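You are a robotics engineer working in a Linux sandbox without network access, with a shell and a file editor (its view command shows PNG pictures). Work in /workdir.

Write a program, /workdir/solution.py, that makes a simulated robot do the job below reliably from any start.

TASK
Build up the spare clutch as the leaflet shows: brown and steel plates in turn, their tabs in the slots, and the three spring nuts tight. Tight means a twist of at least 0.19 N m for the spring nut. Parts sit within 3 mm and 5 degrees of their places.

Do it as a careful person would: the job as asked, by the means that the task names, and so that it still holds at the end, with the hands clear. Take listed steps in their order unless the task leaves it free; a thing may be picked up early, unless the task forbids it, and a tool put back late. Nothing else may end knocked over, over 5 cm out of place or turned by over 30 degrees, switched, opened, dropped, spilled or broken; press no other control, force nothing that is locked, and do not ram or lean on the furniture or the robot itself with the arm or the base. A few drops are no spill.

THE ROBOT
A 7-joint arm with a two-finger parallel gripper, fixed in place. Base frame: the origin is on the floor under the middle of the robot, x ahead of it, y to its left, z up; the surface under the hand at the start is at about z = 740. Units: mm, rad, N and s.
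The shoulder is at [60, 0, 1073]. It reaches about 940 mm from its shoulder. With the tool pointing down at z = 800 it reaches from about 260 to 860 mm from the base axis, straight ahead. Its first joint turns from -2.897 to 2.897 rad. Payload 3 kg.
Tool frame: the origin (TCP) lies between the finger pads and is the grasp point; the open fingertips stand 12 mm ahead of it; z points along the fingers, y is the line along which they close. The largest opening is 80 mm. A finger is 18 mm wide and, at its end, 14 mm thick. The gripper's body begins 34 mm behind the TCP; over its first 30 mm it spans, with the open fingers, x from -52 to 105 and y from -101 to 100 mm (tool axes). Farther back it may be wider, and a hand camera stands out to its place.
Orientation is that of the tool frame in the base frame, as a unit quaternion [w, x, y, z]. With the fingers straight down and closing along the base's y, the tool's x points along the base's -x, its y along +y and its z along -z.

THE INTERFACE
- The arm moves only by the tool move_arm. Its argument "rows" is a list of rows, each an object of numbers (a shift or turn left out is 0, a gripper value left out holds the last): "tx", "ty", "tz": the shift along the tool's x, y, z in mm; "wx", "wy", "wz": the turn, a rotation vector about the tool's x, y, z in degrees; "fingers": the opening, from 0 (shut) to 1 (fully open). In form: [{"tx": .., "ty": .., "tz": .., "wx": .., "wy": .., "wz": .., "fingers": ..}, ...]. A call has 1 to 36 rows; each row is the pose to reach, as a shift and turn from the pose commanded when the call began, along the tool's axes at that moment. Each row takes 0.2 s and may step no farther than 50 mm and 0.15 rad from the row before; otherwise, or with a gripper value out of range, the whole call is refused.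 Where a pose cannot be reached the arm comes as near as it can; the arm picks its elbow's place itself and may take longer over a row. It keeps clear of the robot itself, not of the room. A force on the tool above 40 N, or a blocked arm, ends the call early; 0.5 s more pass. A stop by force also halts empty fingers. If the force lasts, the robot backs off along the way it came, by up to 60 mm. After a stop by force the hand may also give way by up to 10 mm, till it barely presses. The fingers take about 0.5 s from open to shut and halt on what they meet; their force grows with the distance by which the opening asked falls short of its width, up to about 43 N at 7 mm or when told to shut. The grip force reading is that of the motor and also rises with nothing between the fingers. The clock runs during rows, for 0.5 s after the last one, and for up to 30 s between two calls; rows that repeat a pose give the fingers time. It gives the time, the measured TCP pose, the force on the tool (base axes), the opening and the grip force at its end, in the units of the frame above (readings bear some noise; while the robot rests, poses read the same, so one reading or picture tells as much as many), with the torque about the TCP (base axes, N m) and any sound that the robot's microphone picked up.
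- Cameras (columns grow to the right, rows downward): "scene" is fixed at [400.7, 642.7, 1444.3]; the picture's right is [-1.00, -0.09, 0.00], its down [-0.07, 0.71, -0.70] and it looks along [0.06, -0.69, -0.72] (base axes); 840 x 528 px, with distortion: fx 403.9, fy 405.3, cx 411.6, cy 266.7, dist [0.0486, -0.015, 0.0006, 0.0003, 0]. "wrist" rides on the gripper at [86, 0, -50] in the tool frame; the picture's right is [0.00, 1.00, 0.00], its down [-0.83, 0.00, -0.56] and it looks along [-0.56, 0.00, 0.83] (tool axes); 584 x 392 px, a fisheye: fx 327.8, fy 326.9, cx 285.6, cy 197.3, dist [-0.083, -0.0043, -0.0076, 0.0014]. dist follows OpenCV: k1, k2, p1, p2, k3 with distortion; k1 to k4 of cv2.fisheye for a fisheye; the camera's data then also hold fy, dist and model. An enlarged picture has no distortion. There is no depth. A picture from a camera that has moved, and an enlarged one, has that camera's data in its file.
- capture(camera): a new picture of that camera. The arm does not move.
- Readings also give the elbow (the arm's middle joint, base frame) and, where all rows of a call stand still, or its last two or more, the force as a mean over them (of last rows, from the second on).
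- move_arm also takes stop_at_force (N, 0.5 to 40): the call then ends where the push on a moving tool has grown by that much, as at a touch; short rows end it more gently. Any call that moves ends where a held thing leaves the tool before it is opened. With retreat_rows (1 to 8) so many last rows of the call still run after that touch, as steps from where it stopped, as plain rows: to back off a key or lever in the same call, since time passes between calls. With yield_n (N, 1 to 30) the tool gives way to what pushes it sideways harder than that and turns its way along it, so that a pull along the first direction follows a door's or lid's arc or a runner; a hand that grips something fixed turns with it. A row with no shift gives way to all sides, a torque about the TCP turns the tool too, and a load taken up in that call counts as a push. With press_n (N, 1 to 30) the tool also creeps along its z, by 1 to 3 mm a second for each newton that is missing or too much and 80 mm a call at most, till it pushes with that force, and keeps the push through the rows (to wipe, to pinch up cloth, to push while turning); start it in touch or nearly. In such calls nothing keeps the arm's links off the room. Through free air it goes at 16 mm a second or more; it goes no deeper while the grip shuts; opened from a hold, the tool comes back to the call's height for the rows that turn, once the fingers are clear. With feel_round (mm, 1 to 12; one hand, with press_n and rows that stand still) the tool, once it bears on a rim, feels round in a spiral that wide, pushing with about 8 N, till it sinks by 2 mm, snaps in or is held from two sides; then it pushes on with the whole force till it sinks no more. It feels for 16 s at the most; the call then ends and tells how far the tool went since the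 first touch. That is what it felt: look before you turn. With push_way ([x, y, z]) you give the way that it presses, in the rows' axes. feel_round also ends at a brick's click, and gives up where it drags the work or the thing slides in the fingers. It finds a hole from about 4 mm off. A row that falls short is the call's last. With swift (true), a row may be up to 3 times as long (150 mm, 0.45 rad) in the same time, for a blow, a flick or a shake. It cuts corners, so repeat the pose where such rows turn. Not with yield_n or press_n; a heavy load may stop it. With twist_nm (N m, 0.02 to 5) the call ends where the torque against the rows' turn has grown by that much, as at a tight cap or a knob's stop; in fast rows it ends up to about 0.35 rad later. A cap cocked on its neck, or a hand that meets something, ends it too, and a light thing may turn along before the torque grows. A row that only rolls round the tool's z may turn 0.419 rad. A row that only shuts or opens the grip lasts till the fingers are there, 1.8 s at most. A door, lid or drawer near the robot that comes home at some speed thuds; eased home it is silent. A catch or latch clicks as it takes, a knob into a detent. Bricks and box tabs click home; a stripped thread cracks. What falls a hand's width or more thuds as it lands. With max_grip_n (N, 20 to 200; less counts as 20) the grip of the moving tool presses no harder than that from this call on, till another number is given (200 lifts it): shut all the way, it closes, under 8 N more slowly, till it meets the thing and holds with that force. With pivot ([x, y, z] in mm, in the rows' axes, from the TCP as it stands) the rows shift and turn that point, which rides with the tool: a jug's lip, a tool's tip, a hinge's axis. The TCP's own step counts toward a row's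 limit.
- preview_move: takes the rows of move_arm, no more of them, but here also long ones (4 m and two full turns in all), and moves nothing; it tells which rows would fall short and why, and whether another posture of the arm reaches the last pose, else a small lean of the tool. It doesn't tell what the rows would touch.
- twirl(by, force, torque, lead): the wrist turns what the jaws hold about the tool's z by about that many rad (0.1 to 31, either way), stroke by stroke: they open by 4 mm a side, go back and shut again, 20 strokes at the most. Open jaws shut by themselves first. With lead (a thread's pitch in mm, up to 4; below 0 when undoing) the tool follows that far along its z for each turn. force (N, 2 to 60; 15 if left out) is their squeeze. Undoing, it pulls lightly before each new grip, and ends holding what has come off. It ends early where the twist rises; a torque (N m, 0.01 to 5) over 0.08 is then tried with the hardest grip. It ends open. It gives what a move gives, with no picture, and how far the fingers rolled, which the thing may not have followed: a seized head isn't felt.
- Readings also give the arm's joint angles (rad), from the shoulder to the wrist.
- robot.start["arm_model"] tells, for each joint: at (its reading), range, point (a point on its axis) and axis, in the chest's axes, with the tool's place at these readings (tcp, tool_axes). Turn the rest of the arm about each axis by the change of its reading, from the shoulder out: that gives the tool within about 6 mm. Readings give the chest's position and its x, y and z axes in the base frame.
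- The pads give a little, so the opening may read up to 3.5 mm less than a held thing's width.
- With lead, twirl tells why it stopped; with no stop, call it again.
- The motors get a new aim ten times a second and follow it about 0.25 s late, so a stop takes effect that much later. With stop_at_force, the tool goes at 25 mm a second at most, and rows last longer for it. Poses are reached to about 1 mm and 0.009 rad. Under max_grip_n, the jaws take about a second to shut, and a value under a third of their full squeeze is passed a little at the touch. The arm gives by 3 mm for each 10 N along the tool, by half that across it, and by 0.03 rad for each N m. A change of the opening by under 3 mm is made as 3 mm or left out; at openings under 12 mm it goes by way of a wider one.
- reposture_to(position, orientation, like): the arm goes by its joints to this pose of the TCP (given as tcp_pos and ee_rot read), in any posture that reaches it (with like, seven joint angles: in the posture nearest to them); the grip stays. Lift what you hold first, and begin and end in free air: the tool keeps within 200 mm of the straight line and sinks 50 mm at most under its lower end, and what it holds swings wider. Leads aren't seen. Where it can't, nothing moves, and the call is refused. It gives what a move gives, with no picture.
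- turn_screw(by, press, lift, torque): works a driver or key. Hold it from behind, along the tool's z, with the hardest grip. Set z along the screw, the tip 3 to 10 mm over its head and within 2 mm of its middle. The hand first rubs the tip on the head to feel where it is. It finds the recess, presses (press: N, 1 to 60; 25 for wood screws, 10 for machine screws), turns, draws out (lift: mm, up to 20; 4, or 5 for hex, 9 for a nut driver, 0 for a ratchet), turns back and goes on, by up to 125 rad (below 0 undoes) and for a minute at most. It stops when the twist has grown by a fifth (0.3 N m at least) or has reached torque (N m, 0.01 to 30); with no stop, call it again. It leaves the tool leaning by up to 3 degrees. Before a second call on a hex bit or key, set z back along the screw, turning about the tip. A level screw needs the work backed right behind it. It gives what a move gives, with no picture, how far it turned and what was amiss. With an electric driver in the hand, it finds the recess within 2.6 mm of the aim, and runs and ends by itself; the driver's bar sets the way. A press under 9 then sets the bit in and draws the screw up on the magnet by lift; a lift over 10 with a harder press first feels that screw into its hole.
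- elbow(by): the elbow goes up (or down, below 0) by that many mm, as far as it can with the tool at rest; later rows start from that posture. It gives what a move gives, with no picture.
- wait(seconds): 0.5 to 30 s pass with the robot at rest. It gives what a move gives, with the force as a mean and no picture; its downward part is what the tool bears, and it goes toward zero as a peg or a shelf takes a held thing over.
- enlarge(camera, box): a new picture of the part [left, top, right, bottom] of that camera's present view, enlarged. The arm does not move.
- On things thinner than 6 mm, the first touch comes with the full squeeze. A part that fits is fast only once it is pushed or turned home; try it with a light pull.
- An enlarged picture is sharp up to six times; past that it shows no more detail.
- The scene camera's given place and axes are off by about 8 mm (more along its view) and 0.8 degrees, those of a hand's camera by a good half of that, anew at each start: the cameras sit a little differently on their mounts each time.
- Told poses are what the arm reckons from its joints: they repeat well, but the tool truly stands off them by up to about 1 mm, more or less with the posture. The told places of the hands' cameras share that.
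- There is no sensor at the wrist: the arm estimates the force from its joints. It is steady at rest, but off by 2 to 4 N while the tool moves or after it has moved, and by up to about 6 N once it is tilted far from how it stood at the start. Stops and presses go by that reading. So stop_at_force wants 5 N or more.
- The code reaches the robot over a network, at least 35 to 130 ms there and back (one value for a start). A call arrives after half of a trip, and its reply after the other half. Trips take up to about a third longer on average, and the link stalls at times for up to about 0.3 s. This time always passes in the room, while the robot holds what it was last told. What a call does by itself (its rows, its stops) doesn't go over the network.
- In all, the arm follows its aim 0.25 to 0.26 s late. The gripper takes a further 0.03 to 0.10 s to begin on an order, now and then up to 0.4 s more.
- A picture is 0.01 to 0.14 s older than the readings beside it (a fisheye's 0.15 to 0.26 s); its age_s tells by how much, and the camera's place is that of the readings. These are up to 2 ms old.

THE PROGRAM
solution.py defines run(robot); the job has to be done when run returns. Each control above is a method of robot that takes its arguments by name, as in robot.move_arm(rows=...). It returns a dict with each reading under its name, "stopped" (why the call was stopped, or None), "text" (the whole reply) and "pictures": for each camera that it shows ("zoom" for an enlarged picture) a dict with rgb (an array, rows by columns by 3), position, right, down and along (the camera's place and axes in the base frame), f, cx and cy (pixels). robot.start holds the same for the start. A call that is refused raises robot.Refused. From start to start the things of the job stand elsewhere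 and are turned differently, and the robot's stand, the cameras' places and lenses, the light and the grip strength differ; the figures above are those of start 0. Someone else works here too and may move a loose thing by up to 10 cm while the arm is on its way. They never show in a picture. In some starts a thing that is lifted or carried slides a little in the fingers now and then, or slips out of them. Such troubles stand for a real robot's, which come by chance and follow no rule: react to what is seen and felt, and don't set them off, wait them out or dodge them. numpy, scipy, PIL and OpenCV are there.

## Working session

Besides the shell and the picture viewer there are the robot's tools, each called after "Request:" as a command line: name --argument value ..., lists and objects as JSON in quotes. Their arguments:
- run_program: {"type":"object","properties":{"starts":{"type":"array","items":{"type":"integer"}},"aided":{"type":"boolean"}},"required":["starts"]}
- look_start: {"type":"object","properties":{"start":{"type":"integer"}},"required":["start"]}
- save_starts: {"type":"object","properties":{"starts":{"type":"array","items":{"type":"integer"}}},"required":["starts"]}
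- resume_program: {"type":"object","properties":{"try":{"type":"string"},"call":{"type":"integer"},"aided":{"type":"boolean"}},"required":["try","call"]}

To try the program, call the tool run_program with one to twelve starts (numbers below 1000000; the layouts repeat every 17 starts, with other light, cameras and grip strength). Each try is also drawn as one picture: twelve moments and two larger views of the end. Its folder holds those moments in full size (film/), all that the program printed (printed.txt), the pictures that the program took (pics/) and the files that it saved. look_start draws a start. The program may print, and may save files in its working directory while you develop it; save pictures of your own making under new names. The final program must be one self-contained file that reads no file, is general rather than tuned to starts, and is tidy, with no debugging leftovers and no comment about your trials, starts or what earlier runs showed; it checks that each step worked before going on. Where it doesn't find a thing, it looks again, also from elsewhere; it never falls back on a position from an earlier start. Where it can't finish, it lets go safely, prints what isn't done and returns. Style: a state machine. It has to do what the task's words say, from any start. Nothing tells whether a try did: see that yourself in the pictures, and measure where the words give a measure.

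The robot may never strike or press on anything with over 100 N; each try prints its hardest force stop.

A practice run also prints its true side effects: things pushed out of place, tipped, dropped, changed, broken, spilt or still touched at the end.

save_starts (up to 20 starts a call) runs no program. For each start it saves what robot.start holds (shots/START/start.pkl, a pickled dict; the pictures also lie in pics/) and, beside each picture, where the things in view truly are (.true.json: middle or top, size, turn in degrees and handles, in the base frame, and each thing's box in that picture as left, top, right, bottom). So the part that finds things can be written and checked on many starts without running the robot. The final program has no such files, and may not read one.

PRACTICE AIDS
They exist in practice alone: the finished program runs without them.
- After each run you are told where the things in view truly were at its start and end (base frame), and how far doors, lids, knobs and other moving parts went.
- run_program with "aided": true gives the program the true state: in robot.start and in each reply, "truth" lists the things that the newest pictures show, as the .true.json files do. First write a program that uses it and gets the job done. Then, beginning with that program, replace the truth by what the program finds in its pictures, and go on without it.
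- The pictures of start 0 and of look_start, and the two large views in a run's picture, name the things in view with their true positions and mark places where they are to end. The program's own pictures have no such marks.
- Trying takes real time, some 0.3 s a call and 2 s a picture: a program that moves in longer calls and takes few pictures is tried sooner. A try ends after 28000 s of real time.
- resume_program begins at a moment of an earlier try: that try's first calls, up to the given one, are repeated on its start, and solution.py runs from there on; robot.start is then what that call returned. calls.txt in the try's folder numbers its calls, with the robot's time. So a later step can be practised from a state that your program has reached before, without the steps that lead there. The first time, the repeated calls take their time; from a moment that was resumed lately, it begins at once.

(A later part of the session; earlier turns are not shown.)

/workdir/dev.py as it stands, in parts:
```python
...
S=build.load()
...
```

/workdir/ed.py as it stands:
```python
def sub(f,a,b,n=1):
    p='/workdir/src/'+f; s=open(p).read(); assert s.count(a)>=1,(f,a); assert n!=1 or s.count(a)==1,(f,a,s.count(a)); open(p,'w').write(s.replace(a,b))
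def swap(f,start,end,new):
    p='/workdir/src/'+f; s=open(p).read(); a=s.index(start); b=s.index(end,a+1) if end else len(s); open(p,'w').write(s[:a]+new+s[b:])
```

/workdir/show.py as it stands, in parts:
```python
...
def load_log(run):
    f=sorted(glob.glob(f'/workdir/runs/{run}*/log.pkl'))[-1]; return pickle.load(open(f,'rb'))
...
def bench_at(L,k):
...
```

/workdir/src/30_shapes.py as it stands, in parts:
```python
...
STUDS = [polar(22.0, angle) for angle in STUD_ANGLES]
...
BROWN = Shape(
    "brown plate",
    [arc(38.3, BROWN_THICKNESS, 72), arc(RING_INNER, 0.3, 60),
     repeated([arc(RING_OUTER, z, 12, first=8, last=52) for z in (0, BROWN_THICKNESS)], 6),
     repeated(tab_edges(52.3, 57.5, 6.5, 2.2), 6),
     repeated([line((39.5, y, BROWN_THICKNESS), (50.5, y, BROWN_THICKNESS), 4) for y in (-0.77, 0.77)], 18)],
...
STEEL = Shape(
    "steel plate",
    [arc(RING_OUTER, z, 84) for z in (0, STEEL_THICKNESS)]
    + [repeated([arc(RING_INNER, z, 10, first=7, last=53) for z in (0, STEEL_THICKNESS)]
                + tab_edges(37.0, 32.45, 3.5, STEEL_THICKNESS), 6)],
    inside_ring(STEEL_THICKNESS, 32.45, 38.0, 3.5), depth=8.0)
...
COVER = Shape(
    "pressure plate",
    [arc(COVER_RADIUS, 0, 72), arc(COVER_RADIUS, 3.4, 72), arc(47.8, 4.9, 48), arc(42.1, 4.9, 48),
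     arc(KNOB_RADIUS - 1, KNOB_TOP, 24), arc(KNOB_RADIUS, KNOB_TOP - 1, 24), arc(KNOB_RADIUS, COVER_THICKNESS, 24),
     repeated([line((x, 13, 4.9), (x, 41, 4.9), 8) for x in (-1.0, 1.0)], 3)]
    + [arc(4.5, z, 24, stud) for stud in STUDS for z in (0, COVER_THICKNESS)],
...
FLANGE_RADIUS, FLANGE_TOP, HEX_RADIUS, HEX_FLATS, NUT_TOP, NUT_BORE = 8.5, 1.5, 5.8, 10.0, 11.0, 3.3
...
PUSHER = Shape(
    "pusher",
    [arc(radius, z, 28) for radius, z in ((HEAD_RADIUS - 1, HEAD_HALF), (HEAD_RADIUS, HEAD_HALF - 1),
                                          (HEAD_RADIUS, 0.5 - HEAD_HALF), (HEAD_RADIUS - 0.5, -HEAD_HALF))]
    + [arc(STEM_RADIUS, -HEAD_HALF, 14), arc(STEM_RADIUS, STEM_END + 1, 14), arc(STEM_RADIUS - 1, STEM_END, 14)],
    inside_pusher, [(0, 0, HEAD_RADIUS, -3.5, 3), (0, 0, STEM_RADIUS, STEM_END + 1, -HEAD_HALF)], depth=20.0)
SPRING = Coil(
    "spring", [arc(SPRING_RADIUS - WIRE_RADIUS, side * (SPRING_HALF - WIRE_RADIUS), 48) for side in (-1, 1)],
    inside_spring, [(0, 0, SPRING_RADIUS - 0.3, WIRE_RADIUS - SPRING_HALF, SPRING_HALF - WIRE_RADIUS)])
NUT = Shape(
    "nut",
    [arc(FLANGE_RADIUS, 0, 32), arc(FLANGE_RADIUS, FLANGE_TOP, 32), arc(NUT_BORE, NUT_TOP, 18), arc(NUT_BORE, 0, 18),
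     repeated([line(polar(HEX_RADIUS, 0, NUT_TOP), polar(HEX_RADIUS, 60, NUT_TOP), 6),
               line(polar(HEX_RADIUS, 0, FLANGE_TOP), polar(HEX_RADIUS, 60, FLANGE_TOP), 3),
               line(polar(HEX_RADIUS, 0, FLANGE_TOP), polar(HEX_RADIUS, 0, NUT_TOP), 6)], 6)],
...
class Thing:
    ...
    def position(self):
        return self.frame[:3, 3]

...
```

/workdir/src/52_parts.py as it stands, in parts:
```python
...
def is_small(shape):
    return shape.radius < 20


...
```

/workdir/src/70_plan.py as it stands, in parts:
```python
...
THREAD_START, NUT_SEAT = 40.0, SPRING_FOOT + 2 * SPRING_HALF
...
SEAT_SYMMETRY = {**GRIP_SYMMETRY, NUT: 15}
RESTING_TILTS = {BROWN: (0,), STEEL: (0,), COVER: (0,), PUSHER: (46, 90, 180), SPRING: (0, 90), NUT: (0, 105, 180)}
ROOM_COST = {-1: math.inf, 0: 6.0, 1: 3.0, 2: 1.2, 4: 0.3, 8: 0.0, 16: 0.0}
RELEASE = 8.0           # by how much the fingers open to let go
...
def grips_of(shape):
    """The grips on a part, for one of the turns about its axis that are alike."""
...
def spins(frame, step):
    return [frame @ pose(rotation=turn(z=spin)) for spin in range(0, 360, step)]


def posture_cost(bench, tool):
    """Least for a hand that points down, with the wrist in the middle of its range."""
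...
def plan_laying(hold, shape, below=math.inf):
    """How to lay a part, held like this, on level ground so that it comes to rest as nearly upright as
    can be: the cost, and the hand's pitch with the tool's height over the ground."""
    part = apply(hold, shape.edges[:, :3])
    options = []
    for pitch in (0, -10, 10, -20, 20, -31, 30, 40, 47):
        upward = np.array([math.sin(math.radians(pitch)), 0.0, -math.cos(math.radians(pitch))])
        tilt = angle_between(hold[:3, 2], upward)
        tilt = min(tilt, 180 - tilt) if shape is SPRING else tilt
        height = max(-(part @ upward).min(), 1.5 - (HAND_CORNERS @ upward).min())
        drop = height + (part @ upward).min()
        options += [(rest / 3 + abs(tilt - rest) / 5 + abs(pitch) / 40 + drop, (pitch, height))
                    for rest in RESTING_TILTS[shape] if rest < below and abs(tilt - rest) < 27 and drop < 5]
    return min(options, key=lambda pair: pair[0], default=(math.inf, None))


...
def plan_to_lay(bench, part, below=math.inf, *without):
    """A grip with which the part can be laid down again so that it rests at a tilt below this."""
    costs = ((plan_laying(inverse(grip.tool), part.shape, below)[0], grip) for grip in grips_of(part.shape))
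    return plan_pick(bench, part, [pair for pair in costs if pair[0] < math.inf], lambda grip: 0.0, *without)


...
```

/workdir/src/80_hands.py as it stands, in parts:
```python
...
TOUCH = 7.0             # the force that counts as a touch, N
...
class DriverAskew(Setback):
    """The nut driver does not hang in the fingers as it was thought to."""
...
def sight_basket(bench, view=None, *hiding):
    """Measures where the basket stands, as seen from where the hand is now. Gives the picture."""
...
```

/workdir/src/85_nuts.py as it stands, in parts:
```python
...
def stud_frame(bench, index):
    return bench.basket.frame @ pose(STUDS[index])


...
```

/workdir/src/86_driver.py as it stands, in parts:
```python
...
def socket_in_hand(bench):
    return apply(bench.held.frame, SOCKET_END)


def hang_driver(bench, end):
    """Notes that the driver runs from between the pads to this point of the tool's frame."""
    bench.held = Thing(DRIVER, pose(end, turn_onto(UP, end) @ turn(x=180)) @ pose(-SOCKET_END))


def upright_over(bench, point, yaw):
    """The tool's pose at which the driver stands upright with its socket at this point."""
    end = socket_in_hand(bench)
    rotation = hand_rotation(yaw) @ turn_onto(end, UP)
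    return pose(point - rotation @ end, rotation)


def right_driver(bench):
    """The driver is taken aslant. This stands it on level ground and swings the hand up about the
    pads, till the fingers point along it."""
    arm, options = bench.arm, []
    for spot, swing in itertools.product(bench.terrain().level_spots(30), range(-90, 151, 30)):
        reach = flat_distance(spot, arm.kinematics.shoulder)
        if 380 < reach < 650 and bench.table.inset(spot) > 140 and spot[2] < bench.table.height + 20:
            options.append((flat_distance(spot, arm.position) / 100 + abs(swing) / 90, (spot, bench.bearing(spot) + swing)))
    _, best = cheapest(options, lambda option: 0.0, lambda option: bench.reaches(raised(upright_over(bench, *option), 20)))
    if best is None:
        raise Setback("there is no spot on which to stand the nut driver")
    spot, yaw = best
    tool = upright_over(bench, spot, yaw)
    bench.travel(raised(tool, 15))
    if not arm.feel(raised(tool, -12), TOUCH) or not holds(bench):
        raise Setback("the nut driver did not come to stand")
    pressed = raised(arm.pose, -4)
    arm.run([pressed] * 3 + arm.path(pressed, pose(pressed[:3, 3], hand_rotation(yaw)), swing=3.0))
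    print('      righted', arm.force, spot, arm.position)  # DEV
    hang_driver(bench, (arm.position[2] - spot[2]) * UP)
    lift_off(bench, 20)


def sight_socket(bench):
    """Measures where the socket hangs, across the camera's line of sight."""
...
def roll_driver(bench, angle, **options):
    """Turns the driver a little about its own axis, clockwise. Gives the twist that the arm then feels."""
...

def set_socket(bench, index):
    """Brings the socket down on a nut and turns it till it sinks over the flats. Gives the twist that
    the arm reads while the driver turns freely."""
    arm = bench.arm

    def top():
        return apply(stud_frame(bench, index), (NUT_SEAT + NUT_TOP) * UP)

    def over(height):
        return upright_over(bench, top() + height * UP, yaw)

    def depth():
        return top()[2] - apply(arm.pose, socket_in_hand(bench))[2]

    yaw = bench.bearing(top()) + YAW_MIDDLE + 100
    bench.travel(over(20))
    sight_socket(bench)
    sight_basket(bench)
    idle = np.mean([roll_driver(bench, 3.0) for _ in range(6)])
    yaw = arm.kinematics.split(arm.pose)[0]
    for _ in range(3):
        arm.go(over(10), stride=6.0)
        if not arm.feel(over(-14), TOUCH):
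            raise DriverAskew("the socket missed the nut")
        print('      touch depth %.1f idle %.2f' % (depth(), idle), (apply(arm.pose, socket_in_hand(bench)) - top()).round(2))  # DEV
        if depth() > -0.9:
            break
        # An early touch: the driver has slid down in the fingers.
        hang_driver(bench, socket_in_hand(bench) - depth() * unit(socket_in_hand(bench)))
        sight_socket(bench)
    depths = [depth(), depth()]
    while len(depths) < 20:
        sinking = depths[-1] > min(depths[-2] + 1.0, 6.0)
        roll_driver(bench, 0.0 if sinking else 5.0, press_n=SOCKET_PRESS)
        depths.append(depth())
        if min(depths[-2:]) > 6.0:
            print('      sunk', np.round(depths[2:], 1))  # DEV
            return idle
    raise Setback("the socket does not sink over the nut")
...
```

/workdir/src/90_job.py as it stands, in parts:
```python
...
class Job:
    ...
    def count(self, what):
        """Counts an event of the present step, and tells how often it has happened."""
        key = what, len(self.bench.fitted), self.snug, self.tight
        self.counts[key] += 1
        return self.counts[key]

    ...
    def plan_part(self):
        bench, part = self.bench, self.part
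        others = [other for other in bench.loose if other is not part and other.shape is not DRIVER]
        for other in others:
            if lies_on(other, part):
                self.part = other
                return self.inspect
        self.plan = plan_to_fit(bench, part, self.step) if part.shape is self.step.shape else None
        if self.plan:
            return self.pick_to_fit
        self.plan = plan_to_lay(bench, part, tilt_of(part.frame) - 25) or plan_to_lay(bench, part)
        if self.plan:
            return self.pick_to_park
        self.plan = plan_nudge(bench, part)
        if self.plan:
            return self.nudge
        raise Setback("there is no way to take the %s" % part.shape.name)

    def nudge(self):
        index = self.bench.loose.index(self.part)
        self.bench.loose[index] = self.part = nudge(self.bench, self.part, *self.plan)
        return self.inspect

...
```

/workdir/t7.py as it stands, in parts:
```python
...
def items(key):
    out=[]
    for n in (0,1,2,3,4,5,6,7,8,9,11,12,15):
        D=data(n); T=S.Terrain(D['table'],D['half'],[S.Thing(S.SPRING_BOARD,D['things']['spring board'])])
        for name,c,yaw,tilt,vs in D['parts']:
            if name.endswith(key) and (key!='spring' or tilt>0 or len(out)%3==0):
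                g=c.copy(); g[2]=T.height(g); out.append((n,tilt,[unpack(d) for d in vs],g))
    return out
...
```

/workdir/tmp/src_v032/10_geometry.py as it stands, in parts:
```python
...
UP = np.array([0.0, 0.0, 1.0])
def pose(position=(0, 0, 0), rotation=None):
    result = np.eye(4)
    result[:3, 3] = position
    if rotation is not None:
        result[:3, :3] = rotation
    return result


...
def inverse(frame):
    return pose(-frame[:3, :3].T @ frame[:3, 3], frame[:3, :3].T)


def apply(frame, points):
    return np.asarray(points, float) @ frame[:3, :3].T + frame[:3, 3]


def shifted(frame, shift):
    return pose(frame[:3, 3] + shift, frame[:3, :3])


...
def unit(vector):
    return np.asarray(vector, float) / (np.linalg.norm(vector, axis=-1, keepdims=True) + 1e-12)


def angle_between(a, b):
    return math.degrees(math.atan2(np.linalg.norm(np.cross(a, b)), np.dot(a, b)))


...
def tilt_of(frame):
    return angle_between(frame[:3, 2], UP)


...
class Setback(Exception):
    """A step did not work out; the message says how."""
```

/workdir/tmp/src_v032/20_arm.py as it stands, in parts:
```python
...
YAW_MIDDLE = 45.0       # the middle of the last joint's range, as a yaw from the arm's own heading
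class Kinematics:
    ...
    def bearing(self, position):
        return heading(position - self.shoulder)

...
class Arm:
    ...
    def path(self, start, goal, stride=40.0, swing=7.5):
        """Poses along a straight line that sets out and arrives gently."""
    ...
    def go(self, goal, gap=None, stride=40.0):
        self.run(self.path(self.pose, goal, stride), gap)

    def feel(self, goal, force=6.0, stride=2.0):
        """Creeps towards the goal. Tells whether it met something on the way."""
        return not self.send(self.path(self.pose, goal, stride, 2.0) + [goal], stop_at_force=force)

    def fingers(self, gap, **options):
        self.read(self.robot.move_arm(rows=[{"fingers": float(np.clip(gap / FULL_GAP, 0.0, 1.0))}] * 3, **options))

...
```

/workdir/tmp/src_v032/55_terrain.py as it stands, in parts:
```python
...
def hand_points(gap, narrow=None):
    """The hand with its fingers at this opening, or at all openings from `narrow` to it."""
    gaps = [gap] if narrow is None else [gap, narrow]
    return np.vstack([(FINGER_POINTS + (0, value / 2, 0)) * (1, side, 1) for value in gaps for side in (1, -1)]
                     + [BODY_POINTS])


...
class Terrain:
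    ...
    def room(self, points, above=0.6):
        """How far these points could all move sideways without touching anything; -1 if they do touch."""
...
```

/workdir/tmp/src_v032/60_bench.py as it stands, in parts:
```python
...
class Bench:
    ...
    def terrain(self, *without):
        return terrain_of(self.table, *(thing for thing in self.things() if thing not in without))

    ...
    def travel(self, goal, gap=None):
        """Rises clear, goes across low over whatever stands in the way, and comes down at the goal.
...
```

Request:
resume_program --try "021_start24" --call 544 --aided true

```text
start 24: the program ran to its end; ended at 1453 s after 155 calls; force stops 0; side effects: none; picture: runs/034_start24/film.png
truly, at the start (base frame, mm): clutch basket middle [705.0, -66.0, 785.0], turned -90.0 degrees; brown friction plate middle [605.0, 172.0, 758.0], turned -80.0 degrees; steel clutch plate middle [578.0, 315.0, 758.0], turned -80.0 degrees; brown friction plate middle [722.0, 342.0, 758.0], turned -80.0 degrees; steel clutch plate middle [748.0, 198.0, 758.0], turned -80.0 degrees; brown friction plate middle [740.0, -393.0, 758.0], turned -90.0 degrees; clutch pusher middle [595.0, -362.0, 756.0], turned 179.0 degrees; pressure plate middle [651.0, -263.0, 768.0], turned -179.0 degrees; red clutch spring middle [716.0, -488.0, 747.0], turned -179.0 degrees; red clutch spring middle [763.0, -172.0, 758.0], turned -120.0 degrees; red clutch spring middle [823.0, -429.0, 749.0], turned -73.0 degrees; spring nut middle [568.0, -184.0, 754.0], turned 49.0 degrees; spring nut middle [634.0, -419.0, 754.0], turned -31.0 degrees; spring nut middle [594.0, -416.0, 754.0], turned -161.0 degrees; clutch plate board middle [663.0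, 257.0, 748.0], turned -80.0 degrees
truly, at the end (base frame, mm): clutch basket middle [703.0, -67.0, 785.0], turned -91.0 degrees; brown friction plate middle [703.0, -67.0, 795.0], turned -151.0 degrees; pressure plate middle [704.0, -67.0, 806.0], turned 149.0 degrees; red clutch spring middle [692.0, -47.0, 809.0], turned -154.0 degrees; red clutch spring middle [692.0, -86.0, 809.0], turned -179.0 degrees; spring nut middle [693.0, -48.0, 823.0], turned 25.0 degrees; spring nut middle [692.0, -86.0, 823.0], turned -41.0 degrees; spring nut middle [725.0, -67.0, 823.0], turned 178.0 degrees; yellow nut driver middle [549.0, -342.0, 764.0], turned -90.0 degrees; clutch spring board middle [665.0, -318.0, 750.0], turned -90.0 degrees
w -0.3 err [ 0.1  0.  -3.4] tilt 0 yaw -90.0
   grip nut driver gap 33.0 of 32.8 slant 41 tilt 46 short 0.1
[4] right_driver step 13 call 555 t 1226 cpu 9
      righted [ 1.2  -0.75  4.16] [ 562.5  -327.21  748.03] [ 562.8 -327.5  953.7]
[5] tighten step 13 call 559 t 1243 cpu 9
    #2 socket socket v3 q 0.56 [705.4 -49.8 864.3] tilt 0.1 yaw -39.3 
      socket [ 11.77  -5.46 205.68] gap 31.8
    #3 basket basket v4 q 0.80 [704.4 -66.1 784.2] tilt 0.0 yaw 90.0 err [ 0.4 -0.1  0.2] tilt 0 yaw -90.0
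      touch depth 1.5 idle 0.11 [-0.27 -0.15 -1.47]
      sunk [ 1.5  1.5  1.6  1.6  1.6  2.1  6.1 10.8]
      twists [0.08 0.04 0.02 0.11 0.23 0.29 0.29 0.28 0.39 0.55] gap 31.8
[6] tighten step 13 call 590 t 1286 cpu 10
    #4 socket socket v5 q 0.76 [693.3 -85.4 864.9] tilt 0.2 yaw -42.6 
      socket [ 12.2   -5.31 205.65] gap 31.8
    #5 basket basket v6 q 0.79 [704.6 -66.  783.8] tilt 0.0 yaw 90.0 err [ 0.6  0.  -0.2] tilt 0 yaw -90.0
      touch depth 1.3 idle -0.06 [ 1.41 -1.44 -1.28]
      sunk [ 1.3  1.3  1.5  1.6  1.5  1.4  1.5  1.6  1.7  5.4 10.3 10.5]
      twists [0.21 0.19 0.26 0.3  0.42 0.33] gap 31.8
[7] tighten step 13 call 621 t 1327 cpu 10
    #6 socket socket v7 q 0.77 [726.8 -65.8 863.4] tilt 0.1 yaw -40.5 
      socket [ 12.81  -4.74 205.63] gap 31.5
    #7 basket basket v8 q 0.80 [704.7 -66.  783.9] tilt 0.0 yaw 90.1 err [ 0.7  0.  -0.1] tilt 0 yaw -90.0
      touch depth 1.2 idle -0.08 [ 1.82  0.38 -1.17]
Setback: the socket does not sink over the nut.
[8] recover step 13 call 650 t 1364 cpu 11
[9] tighten step 13 call 652 t 1367 cpu 11
    #8 socket socket v9 q 0.78 [727.4 -68.5 863.6] tilt 0.1 yaw -40.7 
      socket [ 14.91  -3.83 205.53] gap 31.5
    #9 basket basket v10 q 0.81 [704.4 -66.2 783.5] tilt 0.0 yaw 90.0 err [ 0.4 -0.2 -0.5] tilt 0 yaw -90.0
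      touch depth 1.4 idle 0.03 [ 0.25  0.1  -1.43]
      sunk [ 1.3  1.3  1.1  1.1  1.3  1.4  6.6 10. ]
      twists [0.2  0.18 0.18 0.34 0.47 0.   0.33 0.44 0.61 0.58 0.67 0.68 0.76 0.71 0.95 1.02 1.01] gap 32.1
[10] lay_driver step 13 call 690 t 1416 cpu 12
      laid 0 46 short [-1.1 -0.1  0.7] [-1.1 -0.2  1.5] False
[11] inspect step 13 call 694 t 1433 cpu 12
    #10 inspect nut driver v12 q 0.61 [ 548.4 -340.6  760.4] tilt 87.6 yaw -0.3 err [-0.6  1.4 -3.6] tilt 0 yaw -90.0
[12] plan_driver step 13 call 698 t 1445 cpu 17
      driver off 11.8 askew 0.3
[13] finish step 13 call 698 t 1445 cpu 17
The clutch is built and its three nuts are tight; the nut driver is back in its place.
```

```bash
cd /workdir; grep -c "!!" runs/034_start24/printed.txt; grep "!!" runs/034_start24/printed.txt | head; python3 - <<'EOF'
from show import *
L=load_log('034_start24')
from scipy.spatial.transform import Rotation as R
def P(r):
    w,x,y,z=r['ee_rot']; return S.pose(r['tcp_pos'],R.from_quat([x,y,z,w]).as_matrix())
end=np.array([12.81,-4.74,205.63]); st=L['states'][8]; B=st['fixed'][0][1]; top=S.apply(B,S.STUDS[2]+44.8*S.UP)
cmd=None
for i,(n,kw,r) in enumerate(L['calls']):
    c=544+i+1
    if 622<=c<=652 and 'tcp_pos' in r: print(c,n,len(kw.get('rows',[])),(S.apply(P(r),end)-top).round(2),(P(r)[:3,3]-top).round(1),r['ee_rot'],r['force'],(r['stopped'] or '')[:20])
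EOF
```

```text
0
622 move_arm 20 [ 0.17  0.18 19.54] [ -0.4   1.3 225.6] [0.002, 0.938, -0.346, -0.031] [-0.7, -0.9, -0.5] 
625 move_arm 3 [-0.63 -0.13 20.44] [ -0.8   0.8 226.5] [0.001, 0.928, -0.371, -0.032] [-1.3, -0.6, -1.4] 
626 move_arm 3 [-0.69 -0.54 20.24] [ -0.7   0.7 226.3] [0.001, 0.919, -0.394, -0.032] [-1.6, 0.3, -2.1] 
627 move_arm 3 [-0.75 -0.4  20.34] [ -0.7   0.8 226.4] [0.0, 0.907, -0.419, -0.032] [-0.8, -0.6, -1.2] 
628 move_arm 3 [-0.76 -0.32 20.14] [ -0.7   0.8 226.2] [-0.001, 0.897, -0.442, -0.032] [-0.8, -0.1, -2.4] 
629 move_arm 3 [-0.82 -0.36 20.24] [ -0.7   0.7 226.3] [-0.002, 0.884, -0.466, -0.032] [-0.3, -0.7, -1.6] 
630 move_arm 3 [-0.63 -0.76 19.64] [ -0.5   0.2 225.7] [-0.003, 0.873, -0.487, -0.032] [-1.5, -0.1, -2.6] 
631 move_arm 6 [ 1.13  0.98 10.54] [  0.1   0.7 216.6] [-0.007, 0.873, -0.487, -0.031] [-2.0, -0.9, -2.0] 
632 move_arm 15 [ 1.83  0.38 -1.16] [  0.8   0.1 204.9] [-0.007, 0.873, -0.487, -0.031] [-0.7, -2.6, 0.1] stopped in row 10: t
633 move_arm 3 [ 1.16 -0.19 -1.26] [  0.4   0.6 204.8] [-0.006, 0.85, -0.526, -0.03] [0.2, -1.2, 5.0] 
634 move_arm 3 [ 1.17 -0.45 -1.26] [  0.4   0.1 204.8] [-0.008, 0.827, -0.562, -0.03] [0.6, -0.4, 5.3] 
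635 move_arm 3 [ 1.07 -1.15 -1.26] [  0.8  -0.2 204.8] [-0.008, 0.801, -0.598, -0.03] [-0.1, -0.7, 8.6] 
636 move_arm 3 [ 1.32 -1.63 -1.46] [  0.1  -0.2 204.6] [-0.01, 0.775, -0.632, -0.027] [-1.3, -0.1, 7.4] 
637 move_arm 3 [ 1.55 -1.25 -1.46] [  0.4  -0.1 204.6] [-0.012, 0.745, -0.666, -0.027] [0.0, -0.6, 6.1] 
638 move_arm 3 [ 1.53 -1.74 -1.46] [  0.4  -0.3 204.6] [-0.013, 0.715, -0.699, -0.026] [-0.1, -0.8, 4.8] 
639 move_arm 3 [ 1.41 -1.97 -1.46] [  0.6  -0.6 204.6] [0.014, -0.684, 0.728, 0.026] [-1.1, -0.9, 6.1] 
640 move_arm 3 [ 1.39 -1.8  -1.46] [  0.3  -0.5 204.6] [0.016, -0.653, 0.756, 0.025] [-0.4, -1.3, 4.2] 
641 move_arm 3 [ 1.14 -1.8  -1.46] [  0.4  -0.6 204.6] [0.017, -0.618, 0.786, 0.025] [-2.0, -1.1, 5.7] 
642 move_arm 3 [ 0.5  -1.72 -1.26] [  0.1  -0.7 204.8] [0.018, -0.582, 0.813, 0.025] [-0.2, -1.3, 5.7] 
643 move_arm 3 [ 0.16 -1.8  -1.16] [ -0.1  -0.1 204.9] [0.018, -0.548, 0.836, 0.023] [0.5, -0.7, 6.1] 
644 move_arm 3 [ 0.12 -1.66 -1.16] [  0.4  -0.6 204.9] [0.019, -0.51, 0.859, 0.024] [-0.4, -0.5, 6.8] 
645 move_arm 3 [ 0.42 -1.67 -1.16] [  0.2  -0.4 204.9] [0.021, -0.473, 0.881, 0.022] [-0.3, -1.3, 2.1] 
646 move_arm 3 [ 0.16 -1.44 -1.16] [  0.2   0.4 204.9] [0.021, -0.434, 0.9, 0.02] [-1.3, -0.9, 5.6] 
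647 move_arm 3 [ 0.29 -1.05 -1.17] [  0.   -0.3 204.9] [0.024, -0.394, 0.919, 0.021] [-0.6, -1.9, 6.7] 
648 move_arm 3 [ 0.25 -1.09 -1.17] [ -0.4  -0.5 204.9] [0.026, -0.354, 0.935, 0.02] [0.6, -1.5, 4.8] 
649 move_arm 3 [ 0.25 -0.78 -1.17] [  0.   -0.1 204.9] [0.026, -0.312, 0.949, 0.019] [-1.3, -1.5, 6.2] 
650 move_arm 3 [ 0.24 -0.52 -1.17] [  0.1  -0.3 204.9] [0.027, -0.27, 0.962, 0.019] [0.7, -1.3, 5.8] 
651 wait 0 [ 0.24 -0.52 -1.17] [  0.1  -0.3 204.9] [0.027, -0.27, 0.962, 0.019] [0.7, -1.3, 5.8] 
652 move_arm 6 [ 0.36 -0.62 16.03] [  0.1  -0.  222.1] [0.027, -0.271, 0.962, 0.018] [-0.8, -0.1, -1.9] 
```

```bash
cd /workdir; python3 - <<'EOF'
from ed import *
swap('86_driver.py','def set_socket(','    depths = [depth(), depth()]','''def set_socket(bench, index):
    """Brings the socket down on a nut and turns it till it sinks over the flats. Gives the twist that
    the arm reads while the driver turns freely."""
    arm, top = bench.arm, apply(stud_frame(bench, index), (NUT_SEAT + NUT_TOP) * UP)

    def way_to_nut():
        return top - apply(arm.pose, socket_in_hand(bench))

    def over(height):
        return shifted(arm.pose, way_to_nut() + height * UP)

    def depth():
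        return way_to_nut()[2]

    bench.travel(upright_over(bench, top + 20 * UP, bench.bearing(top) + YAW_MIDDLE + 100))
    sight_socket(bench)
    sight_basket(bench)
    top = apply(stud_frame(bench, index), (NUT_SEAT + NUT_TOP) * UP)
    idle = np.mean([roll_driver(bench, 3.0) for _ in range(6)])
    for height in (10, 3, 3, 3, 3):
        arm.go(over(height), stride=6.0)
        if not arm.feel(over(-14), TOUCH):
            raise DriverAskew("the socket missed the nut")
        print('      touch idle %.2f' % idle, way_to_nut().round(2))  # DEV
        if depth() < -0.9:
            # An early touch: the driver has slid down in the fingers.
            hang_driver(bench, socket_in_hand(bench) - depth() * unit(socket_in_hand(bench)))
            sight_socket(bench)
        elif depth() > 6.0 or math.hypot(*way_to_nut()[:2]) < 0.8:
            break
''')
sub('86_driver.py',"hang_driver(bench, (arm.position[2] - spot[2]) * UP)","hang_driver(bench, (arm.position[2] - spot[2]) * UP)")
EOF
grep -n "def plan_laying" -A16 src/70_plan.py >/dev/null; cat t15.py; for r in 25 26 30 32; do echo == $r; grep -n "grip nut\|inspect nut\|Setback\|held nut" runs/021_start$r/printed.txt | tail -12 | cut -c1-170; done
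```

```text
from show import *
import itertools, collections, math
L=load_log(sys.argv[1]); k=int(sys.argv[2]); b,part=bench_at(L,k)
if len(sys.argv)>3: part=S.Thing(part.shape,L['fits'][int(sys.argv[3])][3]); b.loose=[t for t in b.loose if np.linalg.norm(t.position-part.position)>15]+[part]
print(part.shape.name,part.position.round(1),S.tilt_of(part.frame),S.heading(part.axis),'bearing',b.bearing(part.position))
beside,around=b.terrain(part),b.terrain()
c=collections.Counter(); ok=[]
for frame,g in itertools.product(S.spins(part.frame,S.GRIP_SYMMETRY[part.shape]),S.grips_of(part.shape)):
    tool=frame@g.tool
    if tool[2,2]>-0.55 or S.posture_cost(b,tool)==math.inf: continue
    P=S.apply(tool,S.hand_points(g.opening))
    if around.room(P)<0 or beside.room(S.apply(tool,S.hand_points(g.width)))<0:
        bad=P[:,2]<around.height(P)+.6; c['finger' if bad[:2*len(S.FINGER_POINTS)].any() or not bad.any() else 'body']+=1; continue
    lay=S.plan_laying(S.inverse(g.tool),part.shape)[0]<math.inf
    if c['ik']>150 : c['untested']+=1; continue
    c['ik']+=1
    r=b.reaches(tool); c['reach' if r else 'noreach',lay]+=1
    ok.append((round(S.heading(-tool[:3,0])-b.bearing(tool[:3,3])),round(S.angle_between(tool[:3,2],-S.UP)),r))
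print(c); print(sorted(set(ok))[:60])
== 25
315:    #114 inspect nut v153 q 0.67 [406.  371.6 749.2] tilt 105.4 yaw -60.6 err [0.4 0.5 0.8] tilt 106 yaw -48.0
318:   grip nut gap 14.7 of 17.0 slant 110 tilt 9 short 0.1
320:    #116 held nut v155 q 0.82 [407.5 372.7 779.1] tilt 110.0 yaw -73.7 err [1.  1.3 0.3] tilt 109 yaw -50.0
323:    #117 inspect nut v157 q 0.67 [407.1 371.5 748.4] tilt 105.4 yaw 169.3 err [0.6 0.2 0. ] tilt 106 yaw -50.0
326:   grip nut gap 14.7 of 17.0 slant 110 tilt 9 short 0.3
328:    #119 held nut v159 q 0.84 [407.6 372.4 779.5] tilt 111.9 yaw 169.9 err [ 1.9  1.1 -0.5] tilt 111 yaw -51.0
331:    #120 inspect nut v161 q 0.68 [406.3 371.5 748.3] tilt 105.5 yaw 171.2 err [ 0.7  0.3 -0.1] tilt 106 yaw -48.0
334:   grip nut gap 14.9 of 17.0 slant 110 tilt 8 short 0.2
336:    #122 held nut v163 q 0.80 [408.6 374.2 779.8] tilt 110.7 yaw -170.9 err [ 2.   1.9 -1.1] tilt 111 yaw -53.0
339:    #123 inspect nut v165 q 0.65 [408.  374.  748.5] tilt 105.4 yaw 170.2 err [0.4 0.7 0.1] tilt 106 yaw -49.0
342:   grip nut gap 15.0 of 17.0 slant 110 tilt 9 short -0.6
344:    #125 held nut v167 q 0.77 [408.2 373.9 779.4] tilt 110.2 yaw 168.6 err [ 1.6  1.6 -0.5] tilt 110 yaw -49.0
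== 26
350:    #121 inspect nut v160 q 0.70 [396.4 290.6 748.3] tilt 105.7 yaw 169.2 err [-0.1 -0.6 -0.2] tilt 106 yaw 130.0
353:   grip nut gap 15.4 of 17.0 slant 110 tilt 8 short 0.2
355:    #123 held nut v162 q 0.68 [398.7 292.1 776.2] tilt 109.6 yaw 161.0 err [ 1.5  1.4 -1.6] tilt 110 yaw 120.0
358:    #124 inspect nut v164 q 0.63 [400.1 289.4 747.7] tilt 103.8 yaw -60.6 err [ 0.7  0.2 -0.6] tilt 106 yaw 130.0
361:   grip nut gap 15.0 of 17.0 slant 100 tilt 8 short -0.1
363:    #126 held nut v166 q 0.75 [397.7 291.5 778.3] tilt 102.3 yaw -69.6 err [ 1.7  0.9 -0.9] tilt 102 yaw 125.0
366:    #127 inspect nut v168 q 0.70 [396.1 295.4 747.9] tilt 105.5 yaw -62.4 err [ 0.6 -0.8 -0.6] tilt 106 yaw 131.0
369:   grip nut gap 14.7 of 17.0 slant 110 tilt 8 short 0.2
371:    #129 held nut v170 q 0.71 [399.  292.9 777.9] tilt 110.4 yaw -80.3 err [ 1.8  1.2 -1.9] tilt 110 yaw 123.0
374:    #130 inspect nut v172 q 0.71 [396.4 289.7 748. ] tilt 105.7 yaw -67.5 err [ 0.2  0.1 -0.4] tilt 106 yaw 126.0
377:   grip nut gap 14.5 of 17.0 slant 110 tilt 8 short 0.6
379:    #132 held nut v174 q 0.62 [399.7 293.8 780.1] tilt 123.8 yaw -93.6 err [-0.9  0.7  0.1] tilt 114 yaw 103.0
== 30
307:    #111 inspect nut v145 q 0.72 [391.5 409.4 748.5] tilt 105.3 yaw -73.6 err [-0.1  0.3  0.1] tilt 106 yaw 145.0
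310:   grip nut gap 15.0 of 17.0 slant 110 tilt 9 short 0.4
312:    #113 held nut v147 q 0.69 [394.2 412.6 778. ] tilt 110.6 yaw -91.2 err [ 1.4  1.5 -0.9] tilt 110 yaw 148.0
315:    #114 inspect nut v149 q 0.69 [396.8 409.3 747.5] tilt 104.0 yaw -64.8 err [-0.3  0.6 -0.7] tilt 106 yaw 151.0
318:   grip nut gap 14.7 of 17.0 slant 100 tilt 8 short 0.3
320:    #116 held nut v151 q 0.71 [392.9 411.4 778.4] tilt 103.1 yaw -77.6 err [ 0.2  0.5 -0.8] tilt 103 yaw 147.0
323:    #117 inspect nut v153 q 0.71 [392.5 410.9 748.1] tilt 104.9 yaw -69.8 err [-0.4 -0.1 -0.2] tilt 106 yaw 148.0
326:   grip nut gap 15.0 of 17.0 slant 110 tilt 9 short -0.1
328:    #119 held nut v155 q 0.71 [394.  412.5 777.5] tilt 111.4 yaw -91.6 err [ 1.1  1.4 -2.4] tilt 111 yaw 151.0
331:    #120 inspect nut v157 q 0.71 [392.1 409.5 748.1] tilt 104.9 yaw -69.9 err [ 0.3  0.6 -0.3] tilt 106 yaw 148.0
334:   grip nut gap 14.7 of 17.0 slant 110 tilt 9 short 0.1
336:    #122 held nut v159 q 0.81 [393.1 410.6 778.4] tilt 111.7 yaw -93.9 err [ 0.3  0.4 -0.6] tilt 111 yaw 148.0
== 32
295:    #108 inspect nut v144 q 0.72 [439.2 336.9 748.1] tilt 103.7 yaw -111.9 err [ 0.1  0.3 -0.2] tilt 104 yaw -19.0
298:   grip nut gap 15.2 of 17.0 slant 100 tilt 8 short -0.0
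300:    #110 held nut v146 q 0.74 [442.6 340.2 778.3] tilt 100.5 yaw -137.0 err [ 0.5  0.7 -0.7] tilt 100 yaw -29.0
303:    #111 inspect nut v148 q 0.70 [442.7 339.1 748. ] tilt 104.4 yaw -108.5 err [-0.4  0.5 -0.4] tilt 104 yaw -19.0
306:   grip nut gap 15.2 of 17.0 slant 100 tilt 8 short -0.2
308:    #113 held nut v150 q 0.72 [442.8 339.7 777.8] tilt 101.6 yaw -86.1 err [ 0.8  1.2 -1.2] tilt 100 yaw -28.0
311:    #114 inspect nut v152 q 0.71 [442.3 339.5 748.3] tilt 103.5 yaw -110.0 err [-0.8 -0.   0.1] tilt 104 yaw -19.0
314:   grip nut gap 15.2 of 17.0 slant 100 tilt 8 short 0.5
316:    #116 held nut v154 q 0.70 [442.5 339.9 777.9] tilt 99.2 yaw -134.2 err [ 0.4  0.5 -0.9] tilt 98 yaw -29.0
319:    #117 inspect nut v156 q 0.72 [442.5 338.2 747.8] tilt 104.5 yaw -105.3 err [ 0.1 -0.1 -0.6] tilt 104 yaw -14.0
322:   grip nut gap 14.8 of 17.0 slant 100 tilt 8 short 0.1
324:    #119 held nut v158 q 0.70 [442.9 339.7 778.1] tilt 100.4 yaw -82.1 err [ 0.9  1.2 -0.9] tilt 100 yaw -26.0
```

```bash
cd /workdir; python3 - <<'EOF'
from ed import *
sub('70_plan.py','''RESTING_TILTS = {BROWN: (0,), STEEL: (0,), COVER: (0,), PUSHER: (46, 90, 180), SPRING: (0, 90), NUT: (0, 105, 180)}
''','''# The tilts at which a part comes to rest, and from how far off it falls into each.
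RESTING_TILTS = {BROWN: {0: 27}, STEEL: {0: 27}, COVER: {0: 27}, PUSHER: {46: 27, 90: 27, 180: 27},
                 SPRING: {0: 27, 90: 27}, NUT: {0: 48, 105: 27, 180: 27}}
''')
sub('70_plan.py','''for rest in RESTING_TILTS[shape] if rest < below and abs(tilt - rest) < 27 and drop < 5]''','''for rest, span in RESTING_TILTS[shape].items() if rest < below and abs(tilt - rest) < span and drop < 5]''')
EOF
cat > t19.py <<'EOF'
# lying nut plans on logged states
from show import *
import math
for run in sys.argv[1:]:
    L=load_log(run); n=0
    for k,st in enumerate(L['states']):
        if st['state']=='pick_to_park' and st['part'][0]=='nut':
            b,part=bench_at(L,k); p=S.plan_to_lay(b,part,S.tilt_of(part.frame)-25); n+=1
            if n>5: break
            if not p: print(run,k,'none',round(S.tilt_of(part.frame))); continue
            g,tool=p; c,(pitch,h)=S.plan_laying(S.inverse(g.tool),S.NUT)
            up=np.array([math.sin(math.radians(pitch)),0,-math.cos(math.radians(pitch))]); hold=S.inverse(g.tool)
            print(run,k,'tilt',round(S.tilt_of(part.frame)),'w',g.width,'slant',round(g.slant),'pitch',round(math.degrees(math.atan2(tool[2,0],-tool[2,2]))),'hold',hold[:3,3].round(1),'lay pitch',pitch,'tilt',round(S.angle_between(hold[:3,2],up)),'drop %.1f'%(h+(S.apply(hold,S.NUT.edges[:,:3])@up).min()))
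EOF
python3 t19.py 021_start25 021_start26 021_start30 021_start32
```

```text
021_start25 71 tilt 105 w 17.0 slant 60 pitch 46 hold [-4.9  0.  11.7] lay pitch -20 tilt 40 drop 1.1
021_start25 74 tilt 105 w 17.0 slant 70 pitch 35 hold [-4.8 -0.  10.3] lay pitch -31 tilt 39 drop 4.8
021_start25 77 tilt 105 w 17.0 slant 70 pitch 36 hold [-4.8 -0.  10.3] lay pitch -31 tilt 39 drop 4.8
021_start25 80 tilt 105 w 17.0 slant 70 pitch 35 hold [-4.8 -0.  10.3] lay pitch -31 tilt 39 drop 4.8
021_start25 83 tilt 105 w 17.0 slant 70 pitch 36 hold [-4.8 -0.  10.3] lay pitch -31 tilt 39 drop 4.8
021_start26 77 none 106
021_start26 80 tilt 106 w 17.0 slant 70 pitch 36 hold [-4.8 -0.  10.3] lay pitch -31 tilt 39 drop 4.8
021_start26 83 tilt 104 w 17.0 slant 70 pitch 34 hold [-4.8 -0.  11.6] lay pitch -31 tilt 39 drop 3.7
021_start26 86 tilt 106 w 17.0 slant 70 pitch 36 hold [-4.8 -0.  10.3] lay pitch -31 tilt 39 drop 4.8
021_start26 89 tilt 106 w 17.0 slant 70 pitch 36 hold [-4.8 -0.  10.3] lay pitch -31 tilt 39 drop 4.8
021_start30 63 none 104
021_start30 66 tilt 105 w 17.0 slant 70 pitch 35 hold [-4.8 -0.  10.3] lay pitch -31 tilt 39 drop 4.8
021_start30 69 tilt 104 w 17.0 slant 70 pitch 34 hold [-4.8  0.  10.3] lay pitch -31 tilt 39 drop 4.8
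021_start30 72 tilt 102 w 17.0 slant 70 pitch 32 hold [-4.8  0.  10.3] lay pitch -31 tilt 39 drop 4.8
021_start30 75 tilt 106 w 17.0 slant 70 pitch 36 hold [-4.8 -0.  10.3] lay pitch -31 tilt 39 drop 4.8
021_start32 64 none 104
021_start32 67 tilt 104 w 17.0 slant 70 pitch 34 hold [-4.8 -0.  10.3] lay pitch -31 tilt 39 drop 4.8
021_start32 70 tilt 102 w 17.0 slant 70 pitch 32 hold [-4.8  0.  10.3] lay pitch -31 tilt 39 drop 4.8
021_start32 73 tilt 104 w 17.0 slant 70 pitch 35 hold [-4.8 -0.  10.3] lay pitch -31 tilt 39 drop 4.8
021_start32 76 tilt 104 w 17.0 slant 70 pitch 34 hold [-4.8 -0.  10.3] lay pitch -31 tilt 39 drop 4.8
```

```bash
cd /workdir; python3 - <<'EOF'
from ed import *
sub('70_plan.py','''        options += [(rest / 3 + abs(tilt - rest) / 5 + abs(pitch) / 40 + drop, (pitch, height))
                    for rest, span in RESTING_TILTS[shape].items() if rest < below and abs(tilt - rest) < span and drop < 5]''','''        options += [(rest / 3 + (5 * abs(tilt - rest) + 27 * drop) / span + abs(pitch) / 40, (pitch, height))
                    for rest, span in RESTING_TILTS[shape].items()
                    if rest < below and abs(tilt - rest) < span and drop < span / 5.5]''')
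swap('90_job.py','        self.plan = plan_to_lay(bench, part, tilt_of','    def nudge(self)','''        self.plan = plan_to_lay(bench, part, tilt_of(part.frame) - 25)
        if self.plan:
            return self.pick_to_park
        # It cannot be set right from where it lies: it is carried or pushed elsewhere, the one way if not the other.
        ways = [(plan_to_lay, self.pick_to_park), (plan_nudge, self.nudge)]
        for plan, state in ways[::-1 if is_small(part.shape) and self.count("shift") % 3 == 0 else 1]:
            self.plan = plan(bench, part)
            if self.plan:
                return state
        raise Setback("there is no way to take the %s" % part.shape.name)

''')
EOF
python3 t19.py 021_start25 021_start26 021_start30 021_start32 | awk 'NR%2==1'
```

```text
021_start25 71 tilt 105 w 17.0 slant 70 pitch 36 hold [-4.8  0.  11.6] lay pitch -31 tilt 39 drop 3.6
021_start25 77 tilt 105 w 17.0 slant 70 pitch 36 hold [-4.8 -0.  10.3] lay pitch -31 tilt 39 drop 4.8
021_start25 83 tilt 105 w 17.0 slant 70 pitch 36 hold [-4.8 -0.  10.3] lay pitch -31 tilt 39 drop 4.8
021_start26 80 tilt 106 w 17.0 slant 70 pitch 36 hold [-4.8 -0.  10.3] lay pitch -31 tilt 39 drop 4.8
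021_start26 86 tilt 106 w 17.0 slant 70 pitch 36 hold [-4.8 -0.  10.3] lay pitch -31 tilt 39 drop 4.8
021_start30 63 none 104
021_start30 69 tilt 104 w 17.0 slant 70 pitch 34 hold [-4.8  0.  10.3] lay pitch -31 tilt 39 drop 4.8
021_start30 75 tilt 106 w 17.0 slant 70 pitch 36 hold [-4.8 -0.  10.3] lay pitch -31 tilt 39 drop 4.8
021_start32 67 tilt 104 w 17.0 slant 70 pitch 34 hold [-4.8 -0.  10.3] lay pitch -31 tilt 39 drop 4.8
021_start32 73 tilt 104 w 17.0 slant 70 pitch 35 hold [-4.8 -0.  10.3] lay pitch -31 tilt 39 drop 4.8
```

```bash
cd /workdir; cat > tmp/t20.py <<'EOF'
import sys; sys.path.insert(0,'/workdir')
from show import *
import math, itertools
L=load_log('021_start25'); b,part=bench_at(L,77); print(part.position,b.table.height)
beside,around=b.terrain(part),b.terrain(); out=[]
for g in S.grips_of(S.NUT):
    c,lay=S.plan_laying(S.inverse(g.tool),S.NUT,80)
    if c==math.inf or g.opening-g.width<10: continue
    for f in S.spins(part.frame,60):
        tool=f@g.tool; pc=S.posture_cost(b,tool)
        if tool[2,2]>-0.55 or pc==math.inf: continue
        P=S.apply(tool,S.hand_points(g.opening))
        out.append((round(c+g.cost+pc,1),g.width,round(g.slant),S.inverse(g.tool)[:3,3].round(1).tolist(),round(math.degrees(math.atan2(tool[2,0],-tool[2,2]))),round(math.degrees(math.asin(tool[2,1]))),lay[0],around.room(P),round(P[:,2].min()-b.table.height,1)))
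for o in sorted(out)[:45]: print(o)
EOF
python3 tmp/t20.py
```

```text
[407.11 370.67 748.67] 740.7811399370667
(np.float64(9.7), 10.0, 60, [11.6, 0.0, 13.5], 47, 22, -31, -1, np.float64(-25.4))
(np.float64(9.8), 10.0, 80, [-12.4, 0.0, 9.7], -27, -22, 47, -1, np.float64(-12.6))
(np.float64(10.4), 10.0, 70, [12.1, 0.0, 12.4], 37, 22, -31, -1, np.float64(-17.5))
(np.float64(10.4), 10.0, 90, [-12.5, 0.0, 8.5], -17, -22, 47, -1, np.float64(-10.6))
(np.float64(10.6), 10.0, 80, [-12.4, 0.0, 11.2], -27, -22, 47, -1, np.float64(-11.3))
(np.float64(10.9), 10.0, 60, [13.7, 0.0, 13.3], 47, 22, -31, -1, np.float64(-27.0))
(np.float64(11.2), 10.0, 90, [-12.5, 0.0, 10.0], -17, -22, 47, -1, np.float64(-9.3))
(np.float64(11.2), 17.0, 70, [6.2, 0.0, 8.8], 36, -7, -31, -1, np.float64(-7.3))
(np.float64(11.3), 10.0, 60, [11.2, 0.0, 14.8], 47, 22, -31, -1, np.float64(-24.4))
(np.float64(11.3), 17.0, 60, [3.6, 0.0, 8.9], 46, -7, -20, -1, np.float64(-7.0))
(np.float64(11.3), 17.0, 60, [3.6, 0.0, 8.9], 46, 7, -20, -1, np.float64(-7.0))
(np.float64(11.3), 17.0, 60, [6.1, 0.0, 8.9], 46, -7, -31, -1, np.float64(-8.8))
(np.float64(11.3), 17.0, 60, [6.1, -0.0, 8.9], 46, 7, -31, -1, np.float64(-8.7))
(np.float64(11.3), 17.0, 60, [6.1, 0.0, 10.4], 46, -7, -31, -1, np.float64(-7.7))
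(np.float64(11.3), 17.0, 70, [6.2, 0.0, 8.8], 36, 7, -31, -1, np.float64(-7.2))
(np.float64(11.4), 10.0, 80, [-12.4, 0.0, 10.1], -27, -22, 47, -1, np.float64(-12.2))
(np.float64(11.4), 17.0, 60, [0.6, 0.0, 8.9], 46, -7, -20, -1, np.float64(-4.9))
(np.float64(11.4), 17.0, 60, [0.6, 0.0, 8.9], 46, 7, -20, -1, np.float64(-4.8))
(np.float64(11.4), 17.0, 60, [0.6, 0.0, 10.4], 46, -7, -20, -1, np.float64(-3.8))
(np.float64(11.4), 17.0, 60, [0.6, -0.0, 10.4], 46, 7, -20, -1, np.float64(-3.8))
(np.float64(11.4), 17.0, 60, [6.1, -0.0, 10.4], 46, 7, -31, -1, np.float64(-7.7))
(np.float64(11.6), 10.0, 70, [14.4, 0.0, 11.7], 37, 22, -31, -1, np.float64(-19.3))
(np.float64(11.6), 17.0, 60, [3.6, -0.0, 10.4], 46, -7, -31, -1, np.float64(-6.0))
(np.float64(11.6), 17.0, 70, [3.7, 0.0, 8.8], 36, -7, -31, -1, np.float64(-5.8))
(np.float64(11.6), 17.0, 70, [3.7, 0.0, 8.8], 36, 7, -31, -1, np.float64(-5.8))
(np.float64(11.6), 17.0, 70, [3.7, -0.0, 10.3], 36, -7, -31, -1, np.float64(-4.6))
(np.float64(11.7), 10.0, 60, [13.7, 0.0, 14.8], 47, 22, -31, -1, np.float64(-26.0))
(np.float64(11.7), 17.0, 60, [3.6, -0.0, 10.4], 46, 7, -31, -1, np.float64(-5.9))
(np.float64(11.7), 17.0, 70, [3.7, 0.0, 10.3], 36, 7, -31, -1, np.float64(-4.6))
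(np.float64(11.8), 10.0, 80, [-14.9, 0.0, 10.1], -27, -22, 47, -1, np.float64(-13.2))
(np.float64(11.8), 17.0, 70, [6.2, 0.0, 10.3], 36, -7, -31, -1, np.float64(-6.1))
(np.float64(11.8), 17.0, 70, [6.2, -0.0, 10.3], 36, 7, -31, -1, np.float64(-6.0))
(np.float64(11.9), 10.0, 70, [11.9, 0.0, 13.2], 37, 22, -31, -1, np.float64(-16.8))
(np.float64(11.9), 17.0, 70, [0.7, 0.0, 8.8], 36, -7, -31, -1, np.float64(-4.1))
(np.float64(11.9), 17.0, 70, [0.7, 0.0, 8.8], 36, 7, -31, -1, np.float64(-4.0))
(np.float64(12.0), 10.0, 90, [-12.5, 0.0, 8.5], -17, -22, 47, -1, np.float64(-10.6))
(np.float64(12.0), 17.0, 70, [0.7, 0.0, 10.3], 36, -7, -31, -1, np.float64(-2.9))
(np.float64(12.0), 17.0, 70, [0.7, 0.0, 10.3], 36, 7, -31, -1, np.float64(-2.8))
(np.float64(12.0), 17.0, 80, [-6.2, 0.0, 8.6], -26, -7, 47, -1, np.float64(-5.4))
(np.float64(12.0), 17.0, 80, [-6.2, 0.0, 8.6], -26, 7, 47, -1, np.float64(-5.4))
(np.float64(12.0), 17.0, 90, [-6.2, 0.0, 8.5], -16, -7, 47, -1, np.float64(-3.2))
(np.float64(12.1), 17.0, 70, [-6.2, -0.0, 8.8], -36, -7, 47, -1, np.float64(-12.8))
(np.float64(12.1), 17.0, 70, [-6.2, -0.0, 8.8], -36, 7, 47, -1, np.float64(-12.8))
(np.float64(12.1), 17.0, 90, [-6.2, 0.0, 8.5], -16, 7, 47, -1, np.float64(-3.3))
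(np.float64(12.2), 10.0, 80, [-12.4, 0.0, 11.6], -27, -22, 47, -1, np.float64(-11.0))
```

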